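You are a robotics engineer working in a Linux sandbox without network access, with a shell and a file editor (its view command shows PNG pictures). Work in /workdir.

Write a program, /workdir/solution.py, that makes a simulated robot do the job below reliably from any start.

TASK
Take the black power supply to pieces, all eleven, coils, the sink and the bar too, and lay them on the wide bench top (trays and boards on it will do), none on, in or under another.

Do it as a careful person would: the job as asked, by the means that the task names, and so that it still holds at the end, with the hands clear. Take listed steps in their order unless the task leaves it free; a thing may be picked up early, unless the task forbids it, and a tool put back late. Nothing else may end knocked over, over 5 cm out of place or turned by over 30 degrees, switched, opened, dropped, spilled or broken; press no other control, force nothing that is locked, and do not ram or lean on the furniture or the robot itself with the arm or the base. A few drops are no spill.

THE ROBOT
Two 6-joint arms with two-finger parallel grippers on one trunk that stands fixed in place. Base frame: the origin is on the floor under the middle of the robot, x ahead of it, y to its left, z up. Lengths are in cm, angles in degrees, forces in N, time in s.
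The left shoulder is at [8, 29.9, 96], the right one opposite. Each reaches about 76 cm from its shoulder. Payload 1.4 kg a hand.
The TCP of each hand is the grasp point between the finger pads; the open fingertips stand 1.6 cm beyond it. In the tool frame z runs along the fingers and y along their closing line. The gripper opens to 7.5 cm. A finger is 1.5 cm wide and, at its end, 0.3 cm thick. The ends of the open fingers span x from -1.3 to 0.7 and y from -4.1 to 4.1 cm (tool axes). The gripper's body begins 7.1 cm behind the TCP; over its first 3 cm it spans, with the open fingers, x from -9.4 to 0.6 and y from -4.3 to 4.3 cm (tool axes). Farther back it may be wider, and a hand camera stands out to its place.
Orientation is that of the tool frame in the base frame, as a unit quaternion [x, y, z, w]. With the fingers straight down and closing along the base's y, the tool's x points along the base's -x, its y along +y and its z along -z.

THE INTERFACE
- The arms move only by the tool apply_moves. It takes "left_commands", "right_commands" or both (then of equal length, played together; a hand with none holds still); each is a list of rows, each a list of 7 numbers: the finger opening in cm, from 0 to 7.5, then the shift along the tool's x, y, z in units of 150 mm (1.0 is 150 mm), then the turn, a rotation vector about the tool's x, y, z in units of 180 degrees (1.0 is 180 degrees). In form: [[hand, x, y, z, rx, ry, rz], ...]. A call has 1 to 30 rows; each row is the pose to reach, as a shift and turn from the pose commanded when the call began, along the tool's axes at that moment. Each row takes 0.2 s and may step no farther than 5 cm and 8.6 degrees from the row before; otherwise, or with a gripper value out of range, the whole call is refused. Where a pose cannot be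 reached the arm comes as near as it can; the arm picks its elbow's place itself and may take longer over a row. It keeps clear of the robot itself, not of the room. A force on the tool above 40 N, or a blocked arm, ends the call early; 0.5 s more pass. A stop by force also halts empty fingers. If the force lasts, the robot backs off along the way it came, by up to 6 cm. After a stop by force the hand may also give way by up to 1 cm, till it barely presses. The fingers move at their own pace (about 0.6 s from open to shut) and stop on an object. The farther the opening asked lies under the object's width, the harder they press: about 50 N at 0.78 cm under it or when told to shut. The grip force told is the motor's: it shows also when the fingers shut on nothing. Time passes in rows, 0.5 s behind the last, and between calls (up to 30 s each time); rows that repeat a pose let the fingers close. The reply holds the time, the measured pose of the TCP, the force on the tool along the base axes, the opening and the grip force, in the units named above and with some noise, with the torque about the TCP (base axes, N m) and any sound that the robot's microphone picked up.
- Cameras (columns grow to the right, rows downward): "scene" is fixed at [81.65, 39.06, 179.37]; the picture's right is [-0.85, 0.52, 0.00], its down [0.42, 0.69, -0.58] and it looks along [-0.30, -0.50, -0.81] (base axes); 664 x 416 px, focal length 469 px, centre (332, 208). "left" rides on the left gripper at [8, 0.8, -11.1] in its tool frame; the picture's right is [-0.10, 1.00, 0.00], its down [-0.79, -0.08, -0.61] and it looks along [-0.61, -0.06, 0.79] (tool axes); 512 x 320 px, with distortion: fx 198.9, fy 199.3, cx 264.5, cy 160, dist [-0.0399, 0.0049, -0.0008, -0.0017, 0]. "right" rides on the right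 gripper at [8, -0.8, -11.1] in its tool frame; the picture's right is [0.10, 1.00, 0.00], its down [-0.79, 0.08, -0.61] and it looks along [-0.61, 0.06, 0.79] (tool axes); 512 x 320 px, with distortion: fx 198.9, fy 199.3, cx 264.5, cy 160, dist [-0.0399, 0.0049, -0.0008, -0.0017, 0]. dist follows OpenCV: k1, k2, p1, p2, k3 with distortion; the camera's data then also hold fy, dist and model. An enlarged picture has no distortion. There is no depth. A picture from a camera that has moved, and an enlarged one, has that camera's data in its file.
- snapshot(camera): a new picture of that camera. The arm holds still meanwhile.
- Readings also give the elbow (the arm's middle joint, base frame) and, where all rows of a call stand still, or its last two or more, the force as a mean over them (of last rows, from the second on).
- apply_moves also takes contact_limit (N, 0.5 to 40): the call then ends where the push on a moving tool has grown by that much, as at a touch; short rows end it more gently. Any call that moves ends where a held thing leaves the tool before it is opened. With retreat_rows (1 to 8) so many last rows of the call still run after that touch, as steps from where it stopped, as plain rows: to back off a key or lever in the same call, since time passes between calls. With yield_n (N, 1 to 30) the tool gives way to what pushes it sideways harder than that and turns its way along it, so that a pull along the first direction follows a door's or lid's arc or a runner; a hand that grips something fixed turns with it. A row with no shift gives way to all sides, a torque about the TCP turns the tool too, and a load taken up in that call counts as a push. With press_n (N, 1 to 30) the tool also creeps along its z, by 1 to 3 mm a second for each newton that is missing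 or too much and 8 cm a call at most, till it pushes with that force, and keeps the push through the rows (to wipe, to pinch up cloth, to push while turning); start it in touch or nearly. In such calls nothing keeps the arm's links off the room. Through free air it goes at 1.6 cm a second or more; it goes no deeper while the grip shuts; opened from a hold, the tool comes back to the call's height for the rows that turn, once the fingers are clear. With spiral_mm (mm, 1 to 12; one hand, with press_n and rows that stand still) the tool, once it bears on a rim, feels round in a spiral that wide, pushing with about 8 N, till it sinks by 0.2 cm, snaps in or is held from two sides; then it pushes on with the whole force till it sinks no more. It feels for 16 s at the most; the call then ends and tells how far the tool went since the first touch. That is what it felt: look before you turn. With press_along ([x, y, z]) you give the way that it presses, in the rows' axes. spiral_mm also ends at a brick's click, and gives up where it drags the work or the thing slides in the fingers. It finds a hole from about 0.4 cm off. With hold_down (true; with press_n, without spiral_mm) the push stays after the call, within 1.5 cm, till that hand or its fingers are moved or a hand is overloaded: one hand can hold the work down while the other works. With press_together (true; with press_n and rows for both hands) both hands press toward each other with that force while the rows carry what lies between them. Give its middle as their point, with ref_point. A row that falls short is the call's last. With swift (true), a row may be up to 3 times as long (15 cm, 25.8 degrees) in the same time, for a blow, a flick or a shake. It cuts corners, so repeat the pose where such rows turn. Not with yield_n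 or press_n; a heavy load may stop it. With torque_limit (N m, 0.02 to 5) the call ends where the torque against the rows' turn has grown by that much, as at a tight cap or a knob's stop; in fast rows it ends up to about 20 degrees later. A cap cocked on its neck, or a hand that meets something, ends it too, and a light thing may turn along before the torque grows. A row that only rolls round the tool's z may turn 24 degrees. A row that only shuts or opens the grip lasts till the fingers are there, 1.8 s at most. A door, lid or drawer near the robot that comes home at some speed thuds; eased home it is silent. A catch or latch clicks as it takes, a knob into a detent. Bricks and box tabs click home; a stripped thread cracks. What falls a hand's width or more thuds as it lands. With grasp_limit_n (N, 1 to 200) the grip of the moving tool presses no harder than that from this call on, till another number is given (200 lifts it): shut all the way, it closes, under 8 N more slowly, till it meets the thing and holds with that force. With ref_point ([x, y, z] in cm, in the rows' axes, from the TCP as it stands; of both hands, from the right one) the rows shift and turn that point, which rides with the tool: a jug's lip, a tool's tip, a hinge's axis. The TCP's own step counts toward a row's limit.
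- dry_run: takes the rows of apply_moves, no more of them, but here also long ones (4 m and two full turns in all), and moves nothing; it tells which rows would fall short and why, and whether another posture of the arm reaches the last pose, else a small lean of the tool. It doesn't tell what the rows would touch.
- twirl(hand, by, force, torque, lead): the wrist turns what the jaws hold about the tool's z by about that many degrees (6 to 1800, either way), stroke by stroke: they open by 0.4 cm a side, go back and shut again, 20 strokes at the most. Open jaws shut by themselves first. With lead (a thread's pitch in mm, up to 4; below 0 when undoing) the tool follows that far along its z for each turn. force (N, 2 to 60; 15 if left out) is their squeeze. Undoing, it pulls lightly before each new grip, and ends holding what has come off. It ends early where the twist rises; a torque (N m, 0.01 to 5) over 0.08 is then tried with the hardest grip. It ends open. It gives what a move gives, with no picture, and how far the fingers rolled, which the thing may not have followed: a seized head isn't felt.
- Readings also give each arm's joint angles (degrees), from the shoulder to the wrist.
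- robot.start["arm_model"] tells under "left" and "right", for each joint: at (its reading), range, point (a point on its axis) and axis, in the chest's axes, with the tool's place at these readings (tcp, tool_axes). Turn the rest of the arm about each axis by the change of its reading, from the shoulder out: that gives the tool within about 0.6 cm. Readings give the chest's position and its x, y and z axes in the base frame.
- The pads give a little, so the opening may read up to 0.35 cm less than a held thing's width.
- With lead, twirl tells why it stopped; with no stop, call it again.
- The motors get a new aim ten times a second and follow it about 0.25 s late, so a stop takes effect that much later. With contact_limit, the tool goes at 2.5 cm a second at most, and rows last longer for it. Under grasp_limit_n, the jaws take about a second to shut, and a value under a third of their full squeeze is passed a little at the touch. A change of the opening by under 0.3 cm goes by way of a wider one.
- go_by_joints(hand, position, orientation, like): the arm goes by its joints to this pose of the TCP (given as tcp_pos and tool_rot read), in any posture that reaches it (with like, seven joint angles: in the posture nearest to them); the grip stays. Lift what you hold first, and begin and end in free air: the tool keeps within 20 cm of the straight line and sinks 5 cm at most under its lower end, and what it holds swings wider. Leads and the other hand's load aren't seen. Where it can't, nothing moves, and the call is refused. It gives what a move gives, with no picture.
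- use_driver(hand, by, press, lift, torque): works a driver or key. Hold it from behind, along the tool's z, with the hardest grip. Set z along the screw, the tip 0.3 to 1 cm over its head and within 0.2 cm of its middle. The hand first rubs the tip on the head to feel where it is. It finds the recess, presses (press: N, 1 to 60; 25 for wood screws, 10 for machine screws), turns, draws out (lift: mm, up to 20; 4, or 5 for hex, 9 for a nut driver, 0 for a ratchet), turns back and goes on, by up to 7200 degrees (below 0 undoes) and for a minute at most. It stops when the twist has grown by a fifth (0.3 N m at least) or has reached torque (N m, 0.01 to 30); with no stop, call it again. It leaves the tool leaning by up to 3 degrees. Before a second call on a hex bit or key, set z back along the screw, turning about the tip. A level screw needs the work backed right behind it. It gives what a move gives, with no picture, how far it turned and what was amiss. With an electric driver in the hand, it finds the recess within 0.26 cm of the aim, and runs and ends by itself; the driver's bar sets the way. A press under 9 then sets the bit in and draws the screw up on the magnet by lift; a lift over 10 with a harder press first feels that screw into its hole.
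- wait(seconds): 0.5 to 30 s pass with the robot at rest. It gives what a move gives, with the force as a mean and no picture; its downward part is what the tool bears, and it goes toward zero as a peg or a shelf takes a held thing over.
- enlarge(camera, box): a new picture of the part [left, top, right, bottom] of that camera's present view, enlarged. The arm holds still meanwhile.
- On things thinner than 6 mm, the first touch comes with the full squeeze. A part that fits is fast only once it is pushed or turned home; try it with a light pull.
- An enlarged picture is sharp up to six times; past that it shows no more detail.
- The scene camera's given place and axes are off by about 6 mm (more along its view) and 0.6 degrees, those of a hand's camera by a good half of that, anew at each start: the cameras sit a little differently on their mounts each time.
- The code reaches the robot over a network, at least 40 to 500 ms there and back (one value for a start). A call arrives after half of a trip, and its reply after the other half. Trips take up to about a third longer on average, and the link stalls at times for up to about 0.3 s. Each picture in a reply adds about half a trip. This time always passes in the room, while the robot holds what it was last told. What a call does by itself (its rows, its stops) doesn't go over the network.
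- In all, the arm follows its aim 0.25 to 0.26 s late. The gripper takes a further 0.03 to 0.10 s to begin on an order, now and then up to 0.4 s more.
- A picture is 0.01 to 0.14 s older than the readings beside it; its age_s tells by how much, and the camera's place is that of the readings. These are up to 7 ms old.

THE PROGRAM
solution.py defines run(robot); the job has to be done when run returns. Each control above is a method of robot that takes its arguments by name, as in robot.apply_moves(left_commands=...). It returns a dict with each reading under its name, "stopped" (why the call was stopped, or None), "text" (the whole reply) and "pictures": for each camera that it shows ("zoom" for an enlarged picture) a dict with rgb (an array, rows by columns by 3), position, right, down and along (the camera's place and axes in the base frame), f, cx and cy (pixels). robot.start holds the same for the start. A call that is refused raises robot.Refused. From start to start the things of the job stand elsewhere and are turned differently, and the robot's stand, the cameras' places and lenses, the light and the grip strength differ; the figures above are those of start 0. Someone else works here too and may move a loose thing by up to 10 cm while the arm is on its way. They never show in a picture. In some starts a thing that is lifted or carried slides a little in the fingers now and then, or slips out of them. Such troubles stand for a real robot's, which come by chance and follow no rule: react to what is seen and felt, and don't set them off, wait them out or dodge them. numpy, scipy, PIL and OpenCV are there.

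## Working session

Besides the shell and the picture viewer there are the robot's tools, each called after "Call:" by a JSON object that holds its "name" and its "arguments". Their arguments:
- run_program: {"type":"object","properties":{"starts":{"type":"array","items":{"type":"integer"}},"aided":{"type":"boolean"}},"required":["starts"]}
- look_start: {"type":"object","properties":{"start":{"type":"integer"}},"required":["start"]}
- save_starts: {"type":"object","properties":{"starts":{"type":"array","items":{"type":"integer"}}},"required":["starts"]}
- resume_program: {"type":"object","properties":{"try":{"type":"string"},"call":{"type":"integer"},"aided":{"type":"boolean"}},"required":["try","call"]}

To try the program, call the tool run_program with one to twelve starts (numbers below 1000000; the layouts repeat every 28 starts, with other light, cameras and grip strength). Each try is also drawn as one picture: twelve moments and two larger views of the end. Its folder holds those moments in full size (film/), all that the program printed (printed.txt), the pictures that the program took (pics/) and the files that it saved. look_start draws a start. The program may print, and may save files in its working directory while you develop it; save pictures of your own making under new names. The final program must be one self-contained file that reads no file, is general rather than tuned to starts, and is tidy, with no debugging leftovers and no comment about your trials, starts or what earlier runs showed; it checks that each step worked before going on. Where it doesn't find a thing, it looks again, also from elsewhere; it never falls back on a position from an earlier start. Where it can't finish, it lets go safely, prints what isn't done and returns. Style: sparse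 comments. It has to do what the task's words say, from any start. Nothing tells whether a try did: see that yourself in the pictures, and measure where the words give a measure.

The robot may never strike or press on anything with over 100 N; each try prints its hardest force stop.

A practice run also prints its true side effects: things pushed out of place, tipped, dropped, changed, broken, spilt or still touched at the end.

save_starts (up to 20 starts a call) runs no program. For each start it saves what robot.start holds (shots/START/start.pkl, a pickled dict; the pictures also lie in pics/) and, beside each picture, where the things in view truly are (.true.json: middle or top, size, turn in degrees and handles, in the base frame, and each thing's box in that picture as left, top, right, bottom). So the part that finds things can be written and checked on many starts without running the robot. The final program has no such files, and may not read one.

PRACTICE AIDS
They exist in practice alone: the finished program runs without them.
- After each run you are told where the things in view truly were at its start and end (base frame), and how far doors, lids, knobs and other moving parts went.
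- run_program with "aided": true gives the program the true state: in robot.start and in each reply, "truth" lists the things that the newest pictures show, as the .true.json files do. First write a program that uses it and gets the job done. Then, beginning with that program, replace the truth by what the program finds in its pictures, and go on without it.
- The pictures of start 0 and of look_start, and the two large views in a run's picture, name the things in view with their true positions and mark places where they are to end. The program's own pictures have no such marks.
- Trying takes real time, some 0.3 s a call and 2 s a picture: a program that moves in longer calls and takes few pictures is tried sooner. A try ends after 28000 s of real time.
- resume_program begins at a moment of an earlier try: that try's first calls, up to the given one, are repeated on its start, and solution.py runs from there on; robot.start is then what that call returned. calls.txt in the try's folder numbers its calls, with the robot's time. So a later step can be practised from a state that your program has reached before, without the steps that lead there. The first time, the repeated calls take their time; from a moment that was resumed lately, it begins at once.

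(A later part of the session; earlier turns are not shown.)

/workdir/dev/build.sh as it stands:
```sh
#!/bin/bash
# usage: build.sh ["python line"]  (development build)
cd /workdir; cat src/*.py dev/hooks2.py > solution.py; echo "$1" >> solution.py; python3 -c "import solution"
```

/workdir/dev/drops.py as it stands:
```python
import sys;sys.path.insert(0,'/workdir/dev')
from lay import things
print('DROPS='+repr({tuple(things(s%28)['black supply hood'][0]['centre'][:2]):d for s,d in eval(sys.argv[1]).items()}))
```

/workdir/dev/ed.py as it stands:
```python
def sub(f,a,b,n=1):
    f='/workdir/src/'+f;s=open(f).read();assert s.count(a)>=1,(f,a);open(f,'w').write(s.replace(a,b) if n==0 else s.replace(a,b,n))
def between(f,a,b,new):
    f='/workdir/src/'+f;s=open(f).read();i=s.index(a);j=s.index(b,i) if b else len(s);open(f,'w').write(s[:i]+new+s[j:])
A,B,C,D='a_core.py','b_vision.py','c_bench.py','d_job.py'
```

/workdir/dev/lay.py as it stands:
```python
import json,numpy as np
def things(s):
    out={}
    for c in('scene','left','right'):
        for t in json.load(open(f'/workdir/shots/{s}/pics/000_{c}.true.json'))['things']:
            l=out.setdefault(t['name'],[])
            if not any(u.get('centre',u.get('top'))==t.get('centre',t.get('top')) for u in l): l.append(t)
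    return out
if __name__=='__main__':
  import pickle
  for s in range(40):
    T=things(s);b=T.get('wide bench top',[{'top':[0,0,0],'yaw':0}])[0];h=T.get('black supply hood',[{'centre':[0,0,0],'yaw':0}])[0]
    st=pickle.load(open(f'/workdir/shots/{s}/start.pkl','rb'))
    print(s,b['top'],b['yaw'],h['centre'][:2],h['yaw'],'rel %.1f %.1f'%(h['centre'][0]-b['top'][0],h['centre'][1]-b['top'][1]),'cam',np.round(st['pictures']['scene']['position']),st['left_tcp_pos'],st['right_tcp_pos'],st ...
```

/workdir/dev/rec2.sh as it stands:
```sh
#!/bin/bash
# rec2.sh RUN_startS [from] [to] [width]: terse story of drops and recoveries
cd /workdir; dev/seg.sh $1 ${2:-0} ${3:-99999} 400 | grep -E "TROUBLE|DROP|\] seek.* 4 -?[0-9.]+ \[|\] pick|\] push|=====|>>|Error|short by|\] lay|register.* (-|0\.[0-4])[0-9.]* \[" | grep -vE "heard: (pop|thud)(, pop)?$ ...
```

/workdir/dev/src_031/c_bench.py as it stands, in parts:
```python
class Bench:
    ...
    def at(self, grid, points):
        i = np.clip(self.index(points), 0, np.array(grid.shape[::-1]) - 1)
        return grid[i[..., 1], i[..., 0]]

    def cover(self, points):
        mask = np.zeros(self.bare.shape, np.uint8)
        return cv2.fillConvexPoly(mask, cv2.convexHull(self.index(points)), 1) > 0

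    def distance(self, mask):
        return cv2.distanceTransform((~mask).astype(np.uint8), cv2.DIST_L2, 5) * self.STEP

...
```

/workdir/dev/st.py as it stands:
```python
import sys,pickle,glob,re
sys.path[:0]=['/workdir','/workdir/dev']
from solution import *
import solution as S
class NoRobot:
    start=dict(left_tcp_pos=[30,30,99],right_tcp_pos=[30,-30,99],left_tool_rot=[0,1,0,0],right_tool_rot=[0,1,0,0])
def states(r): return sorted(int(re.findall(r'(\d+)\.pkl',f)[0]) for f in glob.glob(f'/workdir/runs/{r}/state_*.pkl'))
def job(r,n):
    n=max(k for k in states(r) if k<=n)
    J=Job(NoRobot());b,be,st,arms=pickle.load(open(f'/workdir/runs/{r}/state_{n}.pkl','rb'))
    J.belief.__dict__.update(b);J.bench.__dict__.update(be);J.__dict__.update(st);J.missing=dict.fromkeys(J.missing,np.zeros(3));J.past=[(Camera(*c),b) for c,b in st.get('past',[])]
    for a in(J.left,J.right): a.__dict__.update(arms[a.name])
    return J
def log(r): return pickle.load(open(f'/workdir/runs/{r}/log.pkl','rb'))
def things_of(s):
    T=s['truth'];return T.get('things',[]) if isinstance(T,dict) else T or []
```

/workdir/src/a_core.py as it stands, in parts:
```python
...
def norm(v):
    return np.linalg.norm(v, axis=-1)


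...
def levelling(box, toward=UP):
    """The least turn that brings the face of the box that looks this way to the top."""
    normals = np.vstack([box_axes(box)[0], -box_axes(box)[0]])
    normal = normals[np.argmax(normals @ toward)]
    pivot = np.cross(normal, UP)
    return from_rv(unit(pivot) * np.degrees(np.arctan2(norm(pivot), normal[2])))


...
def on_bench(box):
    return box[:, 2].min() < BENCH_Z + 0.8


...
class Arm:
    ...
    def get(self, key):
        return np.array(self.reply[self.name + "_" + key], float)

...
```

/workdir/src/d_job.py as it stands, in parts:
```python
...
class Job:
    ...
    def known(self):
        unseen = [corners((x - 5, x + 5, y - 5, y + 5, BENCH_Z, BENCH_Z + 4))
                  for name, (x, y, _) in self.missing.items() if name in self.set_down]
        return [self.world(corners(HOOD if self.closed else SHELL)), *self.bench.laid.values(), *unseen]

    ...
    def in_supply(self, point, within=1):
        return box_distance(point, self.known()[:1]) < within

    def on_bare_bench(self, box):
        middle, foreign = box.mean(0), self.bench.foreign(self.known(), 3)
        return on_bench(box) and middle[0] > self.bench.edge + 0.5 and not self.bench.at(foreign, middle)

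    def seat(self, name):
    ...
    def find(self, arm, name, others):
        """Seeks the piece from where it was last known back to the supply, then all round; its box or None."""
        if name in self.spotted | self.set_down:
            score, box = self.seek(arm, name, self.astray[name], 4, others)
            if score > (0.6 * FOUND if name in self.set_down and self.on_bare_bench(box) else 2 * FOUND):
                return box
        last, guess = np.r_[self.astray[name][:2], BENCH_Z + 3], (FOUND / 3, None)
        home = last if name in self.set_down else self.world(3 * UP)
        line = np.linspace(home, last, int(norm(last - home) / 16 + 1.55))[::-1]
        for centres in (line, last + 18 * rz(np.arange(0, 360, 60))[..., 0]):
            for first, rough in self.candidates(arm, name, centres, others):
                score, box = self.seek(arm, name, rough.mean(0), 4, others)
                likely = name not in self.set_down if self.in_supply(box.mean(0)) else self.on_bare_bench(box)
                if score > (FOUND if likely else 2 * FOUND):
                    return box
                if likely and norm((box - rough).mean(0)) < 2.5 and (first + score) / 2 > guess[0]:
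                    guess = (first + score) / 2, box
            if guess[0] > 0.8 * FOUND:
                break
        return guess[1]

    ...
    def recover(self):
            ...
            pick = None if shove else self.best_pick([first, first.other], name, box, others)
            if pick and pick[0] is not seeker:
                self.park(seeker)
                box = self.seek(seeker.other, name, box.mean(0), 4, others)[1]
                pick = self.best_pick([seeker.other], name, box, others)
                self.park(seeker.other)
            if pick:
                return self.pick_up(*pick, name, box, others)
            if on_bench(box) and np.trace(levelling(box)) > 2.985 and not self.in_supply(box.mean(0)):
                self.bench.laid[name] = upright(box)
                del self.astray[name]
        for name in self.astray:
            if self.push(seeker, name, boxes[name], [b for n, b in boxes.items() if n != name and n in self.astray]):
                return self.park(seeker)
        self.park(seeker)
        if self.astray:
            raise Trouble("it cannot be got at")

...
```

```bash
cd /workdir; cat dev/story.sh; for s in 230 233; do echo == $s; grep -E "=====|TROUBLE|DROP|seek|pick |push|register|free|stopped|thud|lay " runs/035_start$s/printed.txt | cut -c1-150 | head -75; done
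```

```text
#!/bin/bash
cd /workdir; for d in runs/$1_start*; do r=$(basename $d); echo "== $r"; dev/rec2.sh $r | sed -E 's/===== (recover)? ?\[[^]]*\]/=/g; s/[0-9]+ ===== [a-z ]+\[[^]]*\] wall [0-9]+\|//g; s/ wall [0-9]+//g; s/[0-9]+ ! it slipped w [0-9. ]+\|//g'; done; date
== 230
[0 0] ===== prepare [0. 0. 0.]  wall 0
[16 19] ===== far screw [ 47.34   5.3  -73.72]  wall 21
[81 116] lay far screw [43.   53.   78.76] turn [ 0. -0. 60.]
[87 131] register far screw 1.12 [ 0.3  -0.15  0.  ]
[87 131] ===== near screw [ 42.74   2.42 -97.88]  wall 143
[135 209] lay near screw [48.   50.   78.65] turn [ 0. -0. 70.]
[141 225] register near screw 1.21 [ 0.45 -0.15  0.  ]
[141 225] ===== hood [ 42.68   2.38 -97.93]  wall 253
[168 262] lay hood [ 40.   -56.    86.54] turn [  0.  -0. -80.]
[169 264] DROP hood [41.44 -7.11 97.14]
[172 268] >> stopped in row 2 (right hand): the force on the tool changed by as much as was asked; the commanded pose now lies on the row's line, as f
[172 268] TROUBLE it slipped ['step:1996', 'lift_hood:1626', 'lay:1505', 'check_hold:1334'] w 7.46 0.04
[177 275] ===== recover [ 42.7    2.78 -97.6 ] ['hood'] wall 304
[184 283] seek hood right [41.77 -7.02 79.  ] 13 -0.29 [52.78  4.07 93.62] [0.79 0.61 0.12]
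[190 306] seek hood right [42.7   2.78 79.  ] 13 -0.40 [53.93 12.05 91.41] [ 0.93 -0.25 -0.26]
[196 329] seek hood right [55.5  -7.02 79.  ] 13 -0.45 [52.26  2.37 86.54] [ 0.9  -0.18  0.4 ]
[202 350] seek hood right [50.77  8.57 79.  ] 13 -0.33 [41.21  0.99 82.89] [ 0.06 -0.03  1.  ]
[208 373] seek hood right [32.77  8.57 79.  ] 13 -0.38 [43.67  7.98 90.46] [0.21 0.39 0.9 ]
[214 396] seek hood right [32.5  -7.02 79.  ] 13 -0.29 [44.72  1.27 90.71] [-0.82  0.52  0.25]
[220 418] seek hood right [ 32.77 -22.61  79.  ] 13 -0.18 [ 16.24 -27.86  83.16] [ 0.01 -1.    0.  ]
[226 440] seek hood right [ 50.77 -22.61  79.  ] 13 -0.34 [ 63.15 -18.24  84.5 ] [0.01 0.59 0.81]
[226 440] TROUBLE put off hood
[226 440] ===== fan [ 42.7    2.78 -97.6 ]  wall 657
[257 507] lay fan [39.   49.   83.03] turn [-0.  0. 70.]
[263 521] register fan 1.54 [0. 0. 0.]
[263 521] ===== bar [ 42.61   2.7  -97.33]  wall 769
[281 546] lay bar [49.   44.   77.98] turn [-0. -0. 70.]
[287 560] register bar 2.37 [-0.15 -0.15  0.  ]
[287 560] ===== sink [ 42.7    2.63 -97.19]  wall 829
[304 586] lay sink [53.   50.   80.56] turn [  0.   0. 100.]
[305 591] >> stopped in row 18 (left hand): the held thing left the tool; the commanded pose is now the measured one
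[305 591] TROUBLE it slipped ['step:2000', 'take_out:1677', 'lay:1505', 'check_hold:1334'] w 0.0 0.0
[313 605] ===== recover [ 42.69   2.64 -97.07] ['sink'] wall 883
[320 613] seek sink left [49.53 31.36 79.  ] 13 0.64 [51.34 25.37 78.31] [-0.03  0.02  1.  ]
[326 628] seek sink left [46.11 17.   79.  ] 13 0.70 [51.28 24.98 78.56] [-0.04 -0.01  1.  ]
[335 646] seek sink left [42.69  2.64 79.  ] 13 -0.02 [58.39  2.4  78.56] [-0.81 -0.41 -0.43]
[341 662] seek sink left [51.28 24.98 78.56] 4 0.67 [51.68 25.19 78.45] [ 0.02 -0.02  1.  ]
[341 662] pick sink left 1.4 pad [-0.   -0.02  0.9 ] along [ 0.18  0.21 -0.96] close [-0.73  0.68  0.02] up [-0.18 -0.21  0.96] 1.2 2.6
[343 670] register sink 0.65 [-0.2 -0.1  0. ]
[352 684] free [0. 0. 0.] 0.6505063722574391 [-0.4 -0.6 -1.1] 1.11
[353 686] lay sink [53.   50.   80.11] turn [-1.28 -0.53 50.  ]
[359 699] register sink 0.89 [0.15 0.   0.  ]
[360 702] ===== coils [ 42.8    2.64 -97.12]  wall 1041
[393 756] lay coils [39.   42.   79.15] turn [-0. -0. 70.]
[394 760] DROP coils [38.42  6.55 89.49]
[395 762] >> heard: thud
[397 764] >> stopped in row 2 (left hand): the force on the tool changed by as much as was asked; the commanded pose now lies on the row's line, as fa
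[397 764] TROUBLE it slipped ['step:2000', 'take_out:1677', 'lay:1505', 'check_hold:1334'] w 0.0 0.03
[404 777] ===== recover [ 42.75   2.68 -97.34] ['coils', 'second coil'] wall 1144
[414 787] seek coils left [42.75  2.68 79.  ] 13 1.91 [38.57  5.25 78.11] [-0.    0.02  1.  ]
[423 811] seek coils left [38.57  5.25 78.11] 4 1.79 [38.58  5.35 77.93] [0.01 0.03 1.  ]
[432 835] seek second coil left [42.71  2.68 79.  ] 13 1.73 [40.79  8.61 78.7 ] [-0.04 -0.02 -1.  ]
[441 852] seek second coil left [40.79  8.61 78.7 ] 4 1.80 [40.89  8.5  78.73] [ 0. -1. -0.]
[441 852] pick second coil left -0.6 pad [-0. -0.  1.] along [ 0.26  0.04 -0.97] close [-0.15  0.99  0.  ] up [ 0. -0.  1.] 2.4 3.8
[450 872] free [0. 0. 0.] 0.8648879906815097 [-1.   0.2 -1.3] 2.28
[451 874] lay second coil [36.   43.   79.73] turn [-0.13  0.01 60.  ]
[452 880] >> stopped in row 17 (left hand): the held thing left the tool; the commanded pose is now the measured one
[452 880] TROUBLE it slipped ['step:1992', 'recover:1975', 'pick_up:1930', 'lay:1505', 'check_hold:1334'] w 0.0 0.03
[459 889] ===== recover [ 42.72   2.72 -97.13] ['coils', 'second coil'] wall 1300
[469 899] seek coils left [42.72  2.72 79.  ] 13 2.05 [38.5   5.27 78.  ] [-0.   -1.    0.02]
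[478 923] seek coils left [38.5   5.27 78.  ] 4 1.98 [38.41  5.33 78.  ] [-0.    0.01  1.  ]
[484 944] seek second coil left [36.82 36.84 79.  ] 13 2.19 [34.96 31.45 77.18] [-1.   -0.01 -0.02]
[490 958] seek second coil left [34.96 31.45 77.18] 4 1.89 [35.05 31.34 77.21] [ 1.   -0.02 -0.  ]
[490 958] pick coils left 1.6 pad [0. 0. 0.] along [-0.01 -0.   -1.  ] close [-0.12  0.99 -0.  ] up [-0.  0.  1.] 2.4 3.8
[500 976] free [0. 0. 0.] 0.9833167856393175 [ 0.5  0.4 -1.3] 2.3
[501 979] lay coils [48.  38.  78.7] turn [ 0.38 -0.49 50.  ]
[507 991] register coils 1.09 [ 0.  -0.3  0. ]
[508 994] ===== recover [ 42.7    2.7  -97.16] ['second coil'] wall 1451
[515 1002] seek second coil left [35.05 31.34 79.  ] 13 2.24 [35.13 31.35 77.22] [ 1.   -0.06 -0.05]
[521 1016] seek second coil left [35.13 31.35 77.22] 4 1.92 [35.16 31.6  77.22] [-1.    0.09  0.01]
[522 1023] ===== core [ 42.7    2.7  -97.16]  wall 1489
[556 1074] TROUBLE it slipped ['step:2000', 'take_out:1672', 'pull:1643', 'check_hold:1334'] w 0.0 0.0
[562 1088] ===== recover [ 42.69   2.65 -97.28] ['core'] wall 1561
[572 1097] seek core left [42.69  2.65 79.  ] 13 2.11 [38.25 -8.12 77.86] [ 1.   -0.   -0.01]
[581 1114] seek core left [38.25 -8.12 77.86] 4 2.02 [38.26 -8.03 77.82] [ 1.   -0.03 -0.01]
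== 233
[0 0] ===== prepare [0. 0. 0.]  wall 0
[16 20] ===== far screw [  52.55   22.73 -115.59]  wall 20
[87 123] lay far screw [53.   52.   78.43] turn [ 0.  0. 50.]
[88 127] DROP far screw [54.12 16.8  90.01]
[89 128] >> heard: thud
[91 131] >> stopped in row 2 (left hand): the force on the tool changed by as much as was asked; the commanded pose now lies on the row's line, as far
[91 131] TROUBLE it slipped ['step:1994', 'unscrew:1599', 'lay:1505', 'check_hold:1334'] w 0.01 7.49
[96 138] ===== recover [  48.      3.8  -100.75] ['far screw'] wall 156
[103 146] seek far screw left [54.13 16.88 79.  ] 13 0.52 [52.   16.47 76.59] [0.47 0.88 0.1 ]
[112 158] seek far screw left [48.   3.8 79. ] 13 -0.18 [41.08  0.72 78.39] [-0.34 -0.91  0.22]
[121 170] seek far screw left [52.   16.47 76.59] 4 0.46 [52.1  16.47 76.48] [-0.02  0.99  0.1 ]
[127 181] seek far screw left [66.   16.88 79.  ] 13 0.21 [75.96 20.87 76.72] [ 0.01 -1.   -0.02]
[133 193] seek far screw left [63.13 32.47 79.  ] 13 0.08 [75.16 25.59 77.08] [-0. -0.  1.]
[139 205] seek far screw left [45.13 32.47 79.  ] 13 -0.52 [34.05 25.81 76.74] [ 0.01 -0.   -1.  ]
[148 218] seek far screw left [43.   16.88 79.  ] 13 0.45 [52.04 16.45 76.66] [ 0.02 -0.01  1.  ]
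[157 231] seek far screw left [45.13  1.3  79.  ] 13 0.06 [41.04  0.67 77.96] [0.01 0.02 1.  ]
[163 244] seek far screw left [63.13  1.3  79.  ] 13 -0.20 [56.22  0.31 76.94] [-0.  0.  1.]
[172 257] seek far screw left [52.04 16.45 76.66] 4 0.45 [52.15 16.56 76.45] [ 1.   -0.1  -0.02]
[172 257] TROUBLE put off far screw
[172 257] ===== near screw [  48.13    3.87 -100.74]  wall 330
[220 336] lay near screw [46.   57.   78.59] turn [ 0. -0. 70.]
[226 352] register near screw 1.30 [ 0.45 -0.3   0.  ]
[226 352] ===== hood [  48.07    3.86 -100.82]  wall 434
[251 388] lay hood [ 51.   -47.    86.28] turn [ -0.   0. -80.]
[257 400] register hood 1.40 [-0.3  0.   0. ]
[258 403] ===== fan [  48.43    3.8  -100.89]  wall 485
[287 450] DROP fan [43.36  8.07 88.77]
[290 453] >> stopped in row 2 (left hand): the force on the tool changed by as much as was asked; the commanded pose now lies on the row's line, as fa
[290 453] TROUBLE it slipped ['step:2000', 'take_out:1676', 'lift:1494', 'check_hold:1334'] w 0.0 0.01
[298 467] ===== recover [  48.36    3.58 -100.28] ['fan'] wall 554
[308 477] seek fan left [48.36  3.58 79.  ] 13 1.79 [46.3   9.37 80.06] [ 0.2  -0.83 -0.53]
[317 492] seek fan left [46.3   9.37 80.06] 4 2.03 [46.39  9.3  80.05] [ 0.46  0.86 -0.23]
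[317 492] pick fan left -8.5 pad [0.59 2.33 0.58] along [ 0.65 -0.63 -0.43] close [ 0.12  0.64 -0.76] up [0.14 0.75 0.65] 2.3 6.4
[320 514] register fan 0.37 [0. 0. 0.]
[327 524] TROUBLE the grip missed ['step:1992', 'recover:1975', 'pick_up:1918'] w 0.0 0.01
[332 532] ===== recover [  48.47    3.43 -100.21] ['fan'] wall 685
[342 542] seek fan left [46.39  9.3  80.05] 4 1.72 [46.74  6.38 79.98] [-0.5  -0.81  0.31]
[352 573] seek fan right [46.74  6.38 79.98] 4 1.03 [47.08  6.47 79.96] [ 0.56 -0.82 -0.13]
[353 586] pick fan right -10.6 pad [ 2.56 -0.21  1.73] along [-0.07  0.76 -0.65] close [-0.6   0.48  0.64] up [ 0.5  -0.4   0.77] 2.3 4.4
[356 590] register fan 0.52 [-0.3  1.   0. ]
[357 592] TROUBLE the right arm cannot reach there ['step:1992', 'recover:1975', 'pick_up:1915', 'descend:1320', 'move:428', 'play2:2128', 'play:2117'
[359 597] ===== recover [  49.51    2.77 -103.14] ['fan'] wall 821
[369 607] seek fan left [46.74  6.38 79.98] 4 1.80 [47.    6.44 79.98] [-0.45  0.85 -0.28]
[379 638] seek fan right [47.    6.44 79.98] 4 1.02 [47.55  6.56 79.48] [-0.56  0.83  0.09]
[380 651] push fan [ 1.6  -0.61  7.88] [-8.79 -6.61  7.88] [ 0.22  0.13 -0.97]
[394 682] ===== recover [  49.42    3.01 -103.05] ['fan'] wall 963
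[404 691] seek fan left [43.2  17.78 79.  ] 13 2.20 [49.49 13.49 77.52] [-0.08  0.99 -0.07]
[413 708] seek fan left [49.49 13.49 77.52] 4 2.20 [49.17 13.44 77.42] [ 0.04 -1.    0.03]
[414 718] ===== bar [  49.54    3.01 -102.64]  wall 1016
[444 765] lay bar [52.   58.   78.14] turn [ 0.  0. 70.]
[450 780] register bar 1.99 [ 0.   -0.15  0.  ]
[450 780] ===== sink [  49.45    2.95 -102.93]  wall 1098
[466 804] lay sink [56.   53.   80.63] turn [-0.  0. 60.]
[472 818] register sink 1.06 [-0.15 -0.15  0.  ]
[472 818] ===== coils [  49.39    2.88 -102.75]  wall 1160
[489 848] lay coils [46.   52.   79.14] turn [-0. -0. 90.]
[493 862] ===== second coil [  49.36    2.92 -102.71]  wall 1220
[506 879] lay second coil [49.   49.   78.69] turn [  0.  -0. -30.]
[512 890] register second coil 1.55 [0.15 0.15 0.  ]
[514 892] register coils 1.24 [0.  0.3 0. ]
[514 892] ===== core [  49.36    2.92 -102.71]  wall 1259
[532 920] lay core [59.   48.   80.33] turn [  4.9  -11.8   69.66]
[538 934] register core 1.05 [0. 0. 0.]
[538 934] ===== board [  49.35    2.94 -102.58]  wall 1309
[576 1003] lay board [49.   27.   79.09] turn [  0.   0. 100.]
[582 1017] register board 2.68 [ 0.3  -0.45  0.  ]
[582 1017] ===== recover [  49.29    3.78 -102.59] ['far screw'] wall 1400
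[589 1026] seek far screw left [54.13 16.88 79.  ] 13 0.00 [49.32 25.2  79.87] [-0.04  0.    1.  ]
[598 1041] seek far screw left [49.29  3.78 79.  ] 13 0.98 [56.04  7.54 85.2 ] [-0.01  0.02  1.  ]
[607 1057] seek far screw left [56.04  7.54 85.2 ] 4 -0.05 [56.72  7.67 85.2 ] [0.65 0.63 0.42]
[607 1057] pick far screw left -4.5 pad [-0.38  0.4   0.59] along [ 0.54 -0.37 -0.76] close [-0.75  0.21 -0.63] up [-0.61  0.17  0.78] 1.2 2.0
[616 1076] TROUBLE the grip missed ['step:1992', 'recover:1975', 'pick_up:1918'] w 0.01 0.0
[621 1084] ===== recover [  49.02    3.85 -100.47] ['far screw'] wall 1512
[631 1094] seek far screw left [56.72  7.67 85.2 ] 4 -0.10 [56.21  7.71 85.09] [ 0.05 -0.01  1.  ]
[640 1109] seek far screw left [56.72  7.67 79.  ] 13 0.10 [56.12  7.62 85.18] [-0.01  0.02  1.  ]
```

View /workdir/runs/035_start230/film.png

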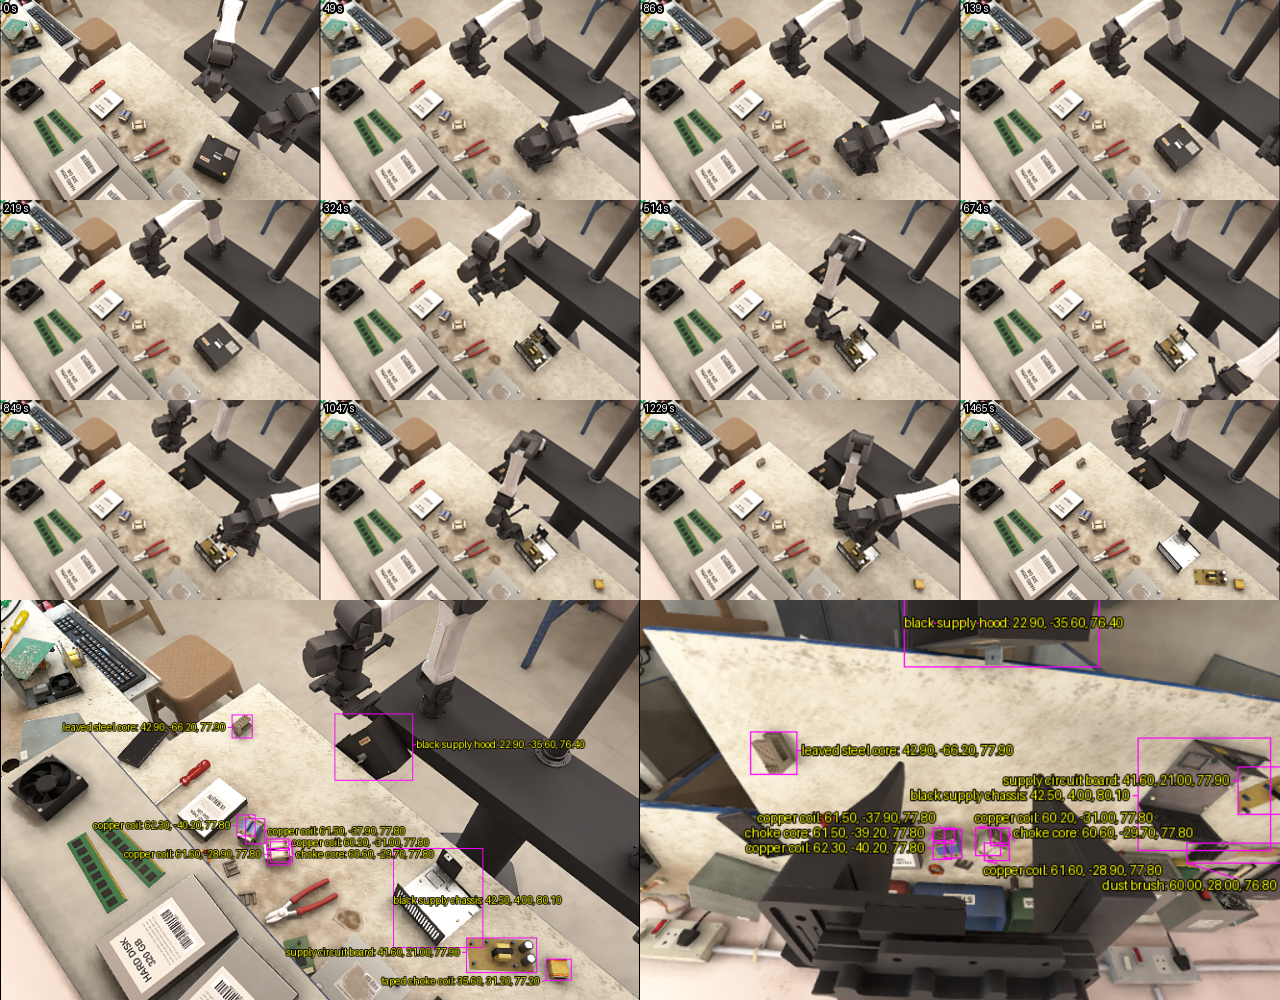

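```bash
cd /workdir && cat dev/truth.py dev/map.py; cat src/c_bench.py; python3 - <<'E'
import pickle
L=pickle.load(open('runs/035_start224/log.pkl','rb'))
T=L[-1]['truth'];T=T.get('things',T) if isinstance(T,dict) else T
print(T[1],T[2])
E
```

```text
import sys,pickle,numpy as np
# truth.py RUN name-part from to
d=pickle.load(open(f'/workdir/runs/{sys.argv[1]}/log.pkl','rb'));last=None
for i,e in enumerate(d):
    if int(sys.argv[3])<=e['n']<=int(sys.argv[4]):
        T=e['truth'];T=T.get('things',[]) if isinstance(T,dict) else T or []
        l=[(t['name'].split()[-1],t['centre'],t.get('yaw'),t.get('tilt')) for t in T if any(k in t['name'] for k in sys.argv[2].split(','))]
        if l and l!=last: print(i,e['n'],e['tag'],l);last=l
import sys;sys.path.insert(0,'/workdir/dev')
from st import *
ims=[]
for a in sys.argv[1:]:
    r,n=a.split(':');J=job(r,int(n));b=J.bench
    im=np.zeros(b.bare.shape+(3,),np.uint8);im[b.top]=(90,90,200);im[b.seen&~b.bare]=(200,60,60);im[b.bare]=(230,230,230)
    im=cv2.resize(im,None,fx=3,fy=3,interpolation=cv2.INTER_NEAREST)
    for k in J.known(): cv2.polylines(im,[cv2.convexHull(b.index(k))*3],True,(0,160,0),1)
    im=im[:,:400].transpose(1,0,2)[::-1,::-1].copy();cv2.putText(im,a,(5,15),0,.5,(255,255,0));ims.append(im)
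if len(ims)%2: ims.append(ims[0]*0)
cv2.imwrite('viz/a.png',np.vstack([np.hstack(ims[i:i+2]) for i in range(0,len(ims),2)])[...,::-1])


class Bench:
    """A map of the bench top: where it is bare, and what has been laid on it."""
    X0, Y0, STEP = 10.0, -80.0, 0.5

    def __init__(self):
        x, y = np.meshgrid(self.X0 + self.STEP * np.arange(170), self.Y0 + self.STEP * np.arange(320))
        self.cells = np.dstack([x, y, np.full_like(x, BENCH_Z)])
        self.bare = np.zeros(x.shape, bool)
        self.seen = np.zeros(x.shape, bool)
        self.top = np.zeros(x.shape, bool)
        self.edge = None
        self.laid = {}

    def index(self, points):
        return np.round((points[..., :2] - [self.X0, self.Y0]) / self.STEP).astype(np.int32)

    def at(self, grid, points):
        i = np.clip(self.index(points), 0, np.array(grid.shape[::-1]) - 1)
        return grid[i[..., 1], i[..., 0]]

    def cover(self, points):
        mask = np.zeros(self.bare.shape, np.uint8)
        return cv2.fillConvexPoly(mask, cv2.convexHull(self.index(points)), 1) > 0

    def distance(self, mask):
        return cv2.distanceTransform((~mask).astype(np.uint8), cv2.DIST_L2, 5) * self.STEP

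    def add_view(self, cam, known):
        """Takes in a whole picture of a hand camera, but for its fingers and the known things, the supply first."""
        rgb = cv2.GaussianBlur(cam.pic["rgb"].astype(np.float32), (0, 0), 1.2)
        flat, shown = cam.flatten(rgb, BENCH_Z, self.X0, self.Y0, *self.bare.shape[::-1], self.STEP)
        u = cam.project(self.cells)
        shown &= (u[..., 1] < 118) | (np.abs(u[..., 0] - 266) > 75 + 1.1 * (u[..., 1] - 118))
        shown &= norm(self.cells - cam.c) < 1.65 * (cam.c[2] - BENCH_Z)
        for points in known:
            shown &= self.distance(self.cover(np.vstack([points, cam.hit(cam.project(points), BENCH_Z)]))) > 1.5
        light = flat.mean(2)
        usual = np.median(flat[shown & (light >= np.percentile(light[shown], 85))], 0)
        share = flat / usual
        bare = shown & (share.mean(2) > 0.68) & (np.ptp(share, axis=2) < 0.16 * share.mean(2))
        bare = (np.where(shown, bare, self.bare) & (self.cells[..., 0] > (self.edge or 0) - 1)).astype(np.uint8)
        count, labels = cv2.connectedComponents(cv2.morphologyEx(bare, cv2.MORPH_OPEN, np.ones((5, 5))))
        beside = (self.distance(self.cover(known[0])) < 10) & (self.cells[..., 0] > known[0][:, 0].mean() - 3)
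        bench = np.bincount(labels[self.bare | beside], minlength=count) > 60
        bench[0] = False
        self.bare[shown] = bench[labels[shown]]
        self.seen |= shown
        if not self.bare.any():
            raise Trouble("no bare bench is in sight")
        self.top = self.cover(self.cells[self.bare])
        rows = np.nonzero(self.bare.any(1))[0]
        first = self.bare[rows].argmax(1)
        shows = self.seen[rows, first - 1] & self.seen[rows, first - 3] & (first < self.top[rows].argmax(1) + 3)
        if self.edge is None and shows.sum() > 25:
            self.edge = np.median(self.cells[0, first[shows], 0])

    def clutter(self, supply):
        """Cells that are not known to be bare bench, or that lie beside a laid piece."""
        other = ~self.bare & (self.distance(self.cover(supply)) > 5) | (self.cells[..., 0] < self.edge + 0.5)
        for box in self.laid.values():
            other |= self.distance(self.cover(box)) < 1.2
        return other

    def room(self, known):
        """How far each cell lies from other things, and from the rim that is left empty."""
        inner = cv2.erode(self.top.astype(np.uint8), np.ones((27, 9))) > 0
        bare = self.bare | (self.distance(self.cover(known[0])) <= 2)
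        taken = ~(bare & inner) | (self.cells[..., 0] > self.edge + 32)
        for points in known:
            taken |= self.cover(points)
        return self.distance(taken)

    def foreign(self, known, shadow):
        """The height to keep over all that is neither bare bench nor a known thing or its shadow."""
        other = self.top & ~self.bare | (self.cells[..., 0] > self.edge + 32)
        for points in known:
            other &= self.distance(self.cover(points)) > shadow
        return np.where(self.distance(other) <= 1, BENCH_Z + 10, 0)

    def heights(self, known):
        height = self.foreign(known, 1.5)
        for points in known:
            height = np.maximum(height, (self.distance(self.cover(points)) <= 1.2) * (points[:, 2].max() + 1))
        return height
{'name': 'black supply chassis', 'centre': [43.2, 3.2, 80.1], 'size': [14.5, 14.0, 8.3], 'yaw': -99.0, 'tilt': 0, 'foot_top_z': [76.0, 84.3]} {'name': 'supply circuit board', 'centre': [44.3, 25.0, 77.9], 'size': [13.6, 6.8, 3.8], 'yaw': -39.0, 'tilt': 0, 'foot_top_z': [76.0, 79.8]}
```

```bash
cd /workdir && cat > dev/ends.py <<'E'
import sys,pickle,glob,numpy as np
N=['black supply chassis','black supply hood','brass hood screw','dusty supply fan','leaved steel bar','comb heat sink','taped choke coil','leaved steel core','supply circuit board']
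for d in sorted(glob.glob(f'/workdir/runs/{sys.argv[1]}*')):
    L=pickle.load(open(d+'/log.pkl','rb'));last={}
    for e in L:
        T=e['truth'];T=T.get('things',[]) if isinstance(T,dict) else T or []
        for n in N:
            l=[t for t in T if t['name']==n]
            if len(l)==(2 if 'screw' in n or 'coil' in n else 1): last[n]=(e['n'],l)
    print(d[-8:],'last call',L[-1]['n'],[(n.split()[-1],k,t['centre'],t['tilt'],t['foot_top_z'][0]) for n,(k,l) in last.items() for t in l if abs(t['foot_top_z'][0]-76)>.15 or min(t['tilt']%90,-t['tilt']%90)>2],[n for n in N if n not in last])
E
python3 dev/ends.py 035; python3 dev/map.py 035_start233:96 035_start233:414; python3 dev/truth.py 035_start233 dusty,black\ supply\ ch 400 600 | cut -c1-170 | head -20
```

```text
start224 last call 483 [] []
start225 last call 431 [] []
start226 last call 487 [] []
start227 last call 552 [] []
start228 last call 479 [] []
start229 last call 438 [] []
start230 last call 711 [('hood', 711, [22.9, -35.6, 76.4], 77, 65.4), ('core', 626, [42.9, -66.2, 77.9], 92, 75.8)] []
start231 last call 506 [('bar', 338, [38.1, 10.6, 76.8], 180, 76.2), ('core', 440, [37.7, 0.7, 78.8], 0, 76.2)] []
start232 last call 558 [('screw', 558, [47.6, 59.5, 76.7], 90, 75.7)] []
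start233 last call 970 [] []
start234 last call 469 [('core', 413, [36.9, -1.9, 78.8], 0, 76.2), ('sink', 333, [36.2, 8.9, 79.5], 157, 76.2)] []
start235 last call 498 [] []
118 400 sight [('chassis', [48.6, 3.0, 80.1], -103.0, 0), ('fan', [48.3, 13.4, 77.8], -71.0, 93)]
134 433 survey [('chassis', [48.6, 3.0, 80.1], -103.0, 0), ('fan', [48.3, 13.5, 77.8], -71.0, 93)]
135 435 sight [('chassis', [48.7, 3.0, 80.1], -103.0, 0), ('fan', [48.3, 13.5, 77.8], -71.0, 93)]
142 472 register [('chassis', [48.7, 3.1, 80.1], -103.0, 0), ('fan', [48.3, 13.5, 77.8], -71.0, 93)]
147 494 locate [('chassis', [48.7, 3.1, 80.1], -103.0, 0), ('fan', [48.3, 13.6, 77.8], -71.0, 93)]
155 538 register [('chassis', [48.2, 3.4, 80.1], -102.0, 0), ('fan', [48.2, 14.1, 77.8], -75.0, 92)]
156 543 sight [('chassis', [48.2, 3.4, 80.1], -102.0, 0), ('fan', [48.2, 14.1, 77.8], -75.0, 93)]
161 559 survey [('chassis', [48.4, 3.6, 80.1], -102.0, 0), ('fan', [48.3, 14.3, 77.8], -75.0, 93)]
164 582 register [('chassis', [48.2, 3.9, 80.1], -101.0, 0), ('fan', [48.0, 15.5, 77.7], -82.0, 92)]
```

View /workdir/viz/a.png

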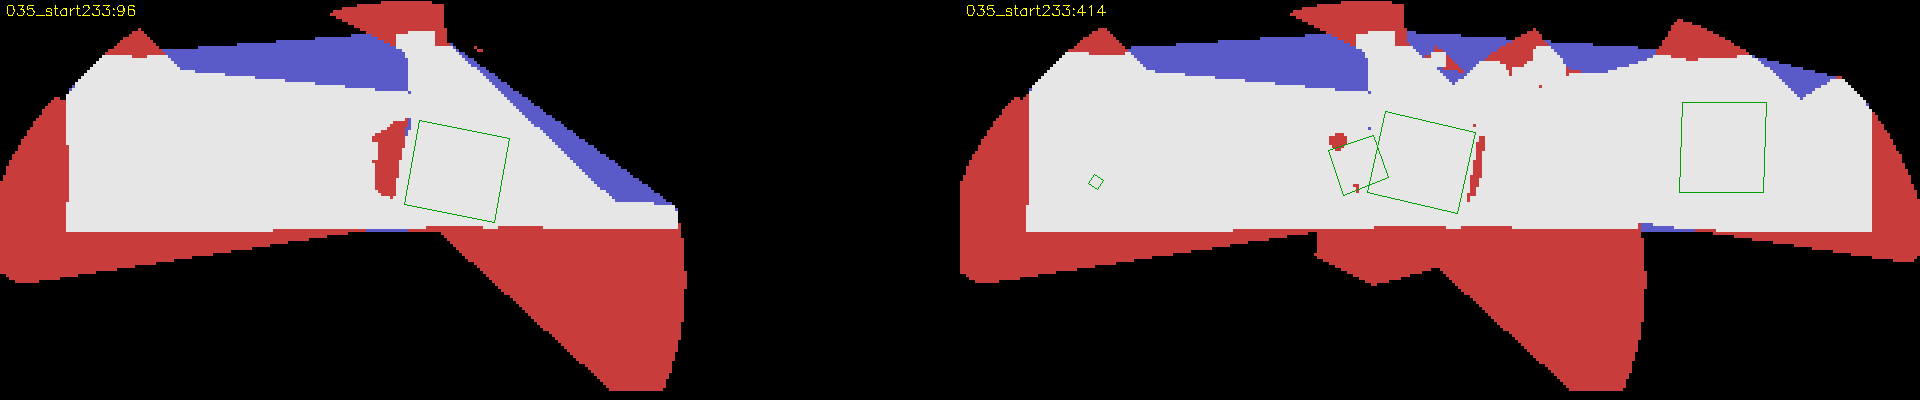

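```bash
cd /workdir && python3 - <<'E'
import sys;sys.path.insert(0,'dev')
from ed import *
sub(D,'''        return on_bench(box) and middle[0] > self.bench.edge + 0.5 and not self.bench.at(foreign, middle)
''','''        shaded = self.in_supply(middle, 7.5) and middle[0] < self.belief.x[42] + 8
        return on_bench(box) and middle[0] > self.bench.edge + 0.5 and (shaded or not self.bench.at(foreign, middle))
''')
sub(D,'''                if likely and norm((box - rough).mean(0)) < 2.5 and (first + score) / 2 > guess[0]:
                    guess = (first + score) / 2, box
''','''                merit = min((first + score) / 2, 1.5 * score)
                if likely and norm((box - rough).mean(0)) < 2.5 and merit > guess[0]:
                    guess = merit, box
''')
sub(D,'''            if on_bench(box) and np.trace(levelling(box)) > 2.985 and not self.in_supply(box.mean(0)):
''','''            if on_bench(box) and np.trace(levelling(box)) > 2.985 and self.bench.apart(box, self.known() + others):
''')
sub(C,'''    def add_view(''','''    def apart(self, box, others):
        gaps = self.distance(self.cover(box))
        return all(gaps[self.cover(other)].min(initial=9) > 0.4 for other in others)

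    def add_view(''')
E
for s in 224 225 226 227 228 229 231 232 234 235; do echo == $s; grep -E "TROUBLE|DROP|seek|pick |push|pressed again|stopped.*(40 N|left the)|renewed True|snap" runs/035_start$s/printed.txt | sed -E "s/\['step.*//; s/ along .*//; s/; the commanded.*//; s/ \[[^]]*\]$//; s/^\[([0-9]+) [0-9]+\]/\1/; s/seek ([a-z ]+) (left|right) \[[^]]*\]/seek/" | cut -c1-75 | tr -s ' ' | tr '\n' '|'; echo; done
```

```text
== 224
267 DROP coils|270 TROUBLE it slipped |287 seek 13 1.64 [44.59 13.29 79.74]|296 seek 4 1.63 [45.62 11.91 77.17]|305 seek 13 0.42 [43.69 14.37 78.28]|314 seek 13 0.58 [43.86 14.35 77.78]|323 seek 4 0.78 [43.83 14.25 77.78]|323 pick second coil left 0.3 pad|352 seek 13 2.12 [45.75 11.72 77.32]|361 seek 4 1.76 [45.63 11.71 77.3 ]|361 pick coils left 0.6 pad|413 DROP core|416 TROUBLE it slipped |433 seek 13 1.27 [44.39 14.93 78.35]|442 seek 4 1.22 [44.38 14.91 78.34]|
== 225
129 DROP near screw|132 TROUBLE it slipped |144 seek 13 1.62 [37.51 16.44 76.61]|153 seek 4 1.43 [37.68 16.35 76.54]|221 DROP fan|224 TROUBLE it slipped |241 seek 13 1.55 [40.12 4.52 79.99]|250 seek 4 1.77 [39.98 4.63 79.79]|250 pick fan left -5.3 pad|
== 226
263 DROP coils|266 TROUBLE it slipped |283 seek 13 1.68 [38.22 3.91 78.14]|292 seek 4 1.66 [38.62 5.44 79.73]|301 seek 13 0.71 [39.6 8.1 78.01]|310 seek 4 1.04 [39.48 8.2 78.9 ]|310 pick coils left 1.1 pad|338 seek 13 2.08 [39.5 7.41 78.15]|347 seek 4 2.14 [39.51 7.39 78.25]|347 pick second coil left -0.5 pad|441 DROP board|444 TROUBLE it slipped |460 seek 13 2.42 [41.26 6.72 78.49]|469 seek 4 2.38 [41.21 6.52 78.65]|469 pick board left 1.2 pad|
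== 227
136 DROP near screw|139 TROUBLE it slipped |154 seek 13 1.48 [39.03 9.87 77.13]|163 seek 4 1.35 [38.9 9.89 77.1 ]|253 TROUBLE it slipped |254 >> stopped in row 1 (left hand): the held thing left the tool|270 seek 13 2.28 [42.03 47.44 76.58]|276 seek 4 2.45 [41.85 47.41 76.66]|347 DROP second coil|350 TROUBLE it slipped |365 seek 13 0.24 [48.13 40.31 77.74]|371 seek 13 0.42 [48.15 40.23 78.62]|377 seek 13 -0.35 [50.09 -0.44 79.18]|386 seek 13 -0.28 [49.27 -8.34 77.85]|392 seek 4 0.48 [48.15 40.46 78.01]|392 pick second coil left 0.3 pad|483 >> stopped in row 5 (left hand): the held thing left the tool|483 TROUBLE it slipped |501 seek 13 2.21 [42.32 -0.8 78.82]|510 seek 4 2.40 [42.5 -1.38 78.59]|540 >> heard: snap|
== 228
298 DROP second coil|301 TROUBLE it slipped |316 seek 13 0.47 [32.65 43.89 77.95]|322 seek 13 0.32 [32.37 42.69 78.76]|328 seek 13 -0.45 [48.16 2.43 83.65]|337 seek 13 -0.30 [51.61 -6.84 78.47]|343 seek 4 0.75 [32.48 43.75 77.89]|343 pick second coil left 0.6 pad|434 DROP board|437 TROUBLE it slipped |453 seek 13 2.43 [39.58 9.12 78.58]|462 seek 4 2.17 [40.17 9.22 78.6 ]|462 pick board left 1.2 pad|
== 229
158 DROP hood|161 TROUBLE it slipped |173 seek 13 0.83 [41.86 2.5 81.36]|179 seek 4 0.84 [41.89 2.66 81.42]|291 DROP sink|294 TROUBLE it slipped |311 seek 13 1.40 [42.75 14.84 78.34]|320 seek 4 1.10 [42.72 14.77 78.37]|
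== 231
126 >> stopped in row 7 (left hand): the held thing left the tool|126 TROUBLE it slipped |139 seek 13 1.72 [38.05 60.57 76.96]|145 seek 4 1.80 [37.97 60.73 76.63]|212 DROP fan|215 TROUBLE it slipped |232 seek 13 1.90 [41.51 12.24 80.16]|241 seek 4 1.81 [41.44 12.38 80.13]|241 pick fan left -4.1 pad|253 >> stopped in row 17 (left hand): the held thing left the tool|253 TROUBLE it slipped |267 seek 13 2.44 [47.45 35.72 77.52]|273 seek 4 2.33 [47.55 35.74 77.28]|306 DROP bar|309 TROUBLE it slipped |327 seek 13 2.25 [37.71 10.21 76.96]|336 seek 4 2.04 [37.74 10.32 76.79]|336 pick bar left -1.4 pad|450 >> stopped in row 2 (right hand): the force on the tool passed its limi|451 pressed again -5.473797253827442|
== 232
112 DROP far screw|115 TROUBLE it slipped |130 seek 13 0.72 [53.57 9.69 85.52]|139 seek 13 0.67 [53.46 9.68 85.79]|148 seek 4 0.88 [53.56 9.84 85.78]|148 pick far screw left -0.3 pad|172 seek 4 1.59 [44.83 61.15 76.95]|338 DROP sink|341 TROUBLE it slipped |358 seek 13 1.40 [49.93 12.95 77.34]|367 seek 4 1.41 [50.51 12.98 77.19]|367 pick sink left -0.0 pad|375 TROUBLE something is in the hand's way |389 seek 4 1.34 [50.76 12.96 76.69]|389 pick sink left -2.7 pad|397 >> stopped in row 5 (left hand): the force on the tool passed its limit|398 TROUBLE something is in the hand's way |413 seek 4 2.02 [50.1 13.94 76.92]|413 pick sink left -1.3 pad|
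== 234
221 DROP bar|224 TROUBLE it slipped |242 seek 13 2.26 [38.68 6.32 76.9 ]|251 seek 4 2.19 [38.73 6.35 76.76]|251 pick bar left -2.3 pad|302 DROP sink|305 TROUBLE it slipped |322 seek 13 0.95 [36.82 8.65 79.29]|331 seek 4 0.72 [36.78 8.7 79.31]|331 pick sink left 1.5 pad|
== 235
212 >> stopped in row 15 (left hand): the held thing left the tool|212 TROUBLE it slipped |227 seek 13 1.45 [45.71 15.12 79.91]|236 seek 4 1.56 [45.62 14.77 79.91]|236 pick fan left 1.7 pad|288 DROP bar|291 TROUBLE it slipped |306 seek 13 2.35 [36.44 18.46 76.58]|312 seek 4 2.32 [36.26 18.47 76.69]|410 DROP core|413 TROUBLE it slipped |430 seek 13 1.31 [40.47 4.45 79.1 ]|439 seek 4 1.13 [40.25 4.37 79.1 ]|439 pick core left 1.2 pad|
```

```bash
cd /workdir && cat > dev/mk.py <<'E'
import sys,numpy as np
a=int(sys.argv[1]);r=np.random.default_rng(a)
names=["far screw","near screw","hood","fan","bar","sink","coils","core","board"]
pool=list(r.permutation(names*2+["fan","bar","sink","coils","second coil","far screw"]))
d={}
for s in range(a,a+12):
    d[s]={}
    while len(d[s])<2 and pool:
        n=next((p for p in pool if p not in d[s]),None)
        if n is None: break
        pool.remove(n);d[s][str(n)]=int(r.integers(2,8) if n=='second coil' else r.integers(5,55) if n=='hood' else r.integers(2,20) if r.random()<.7 else r.integers(20,45))
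print(d)
E
python3 dev/mk.py 236 | tee dev/d.txt; dev/build.sh "LIMIT=1700;HALT=('put off',);$(python3 dev/drops.py "$(cat dev/d.txt)")"
```

```text
{236: {'second coil': 2, 'bar': 13}, 237: {'far screw': 12, 'core': 19}, 238: {'near screw': 11, 'sink': 19}, 239: {'sink': 36, 'core': 13}, 240: {'hood': 25, 'coils': 4}, 241: {'near screw': 18, 'hood': 9}, 242: {'board': 13, 'fan': 6}, 243: {'far screw': 2, 'coils': 2}, 244: {'coils': 11, 'bar': 9}, 245: {'fan': 40, 'bar': 41}, 246: {'sink': 14, 'far screw': 13}, 247: {'board': 41, 'fan': 34}}
```

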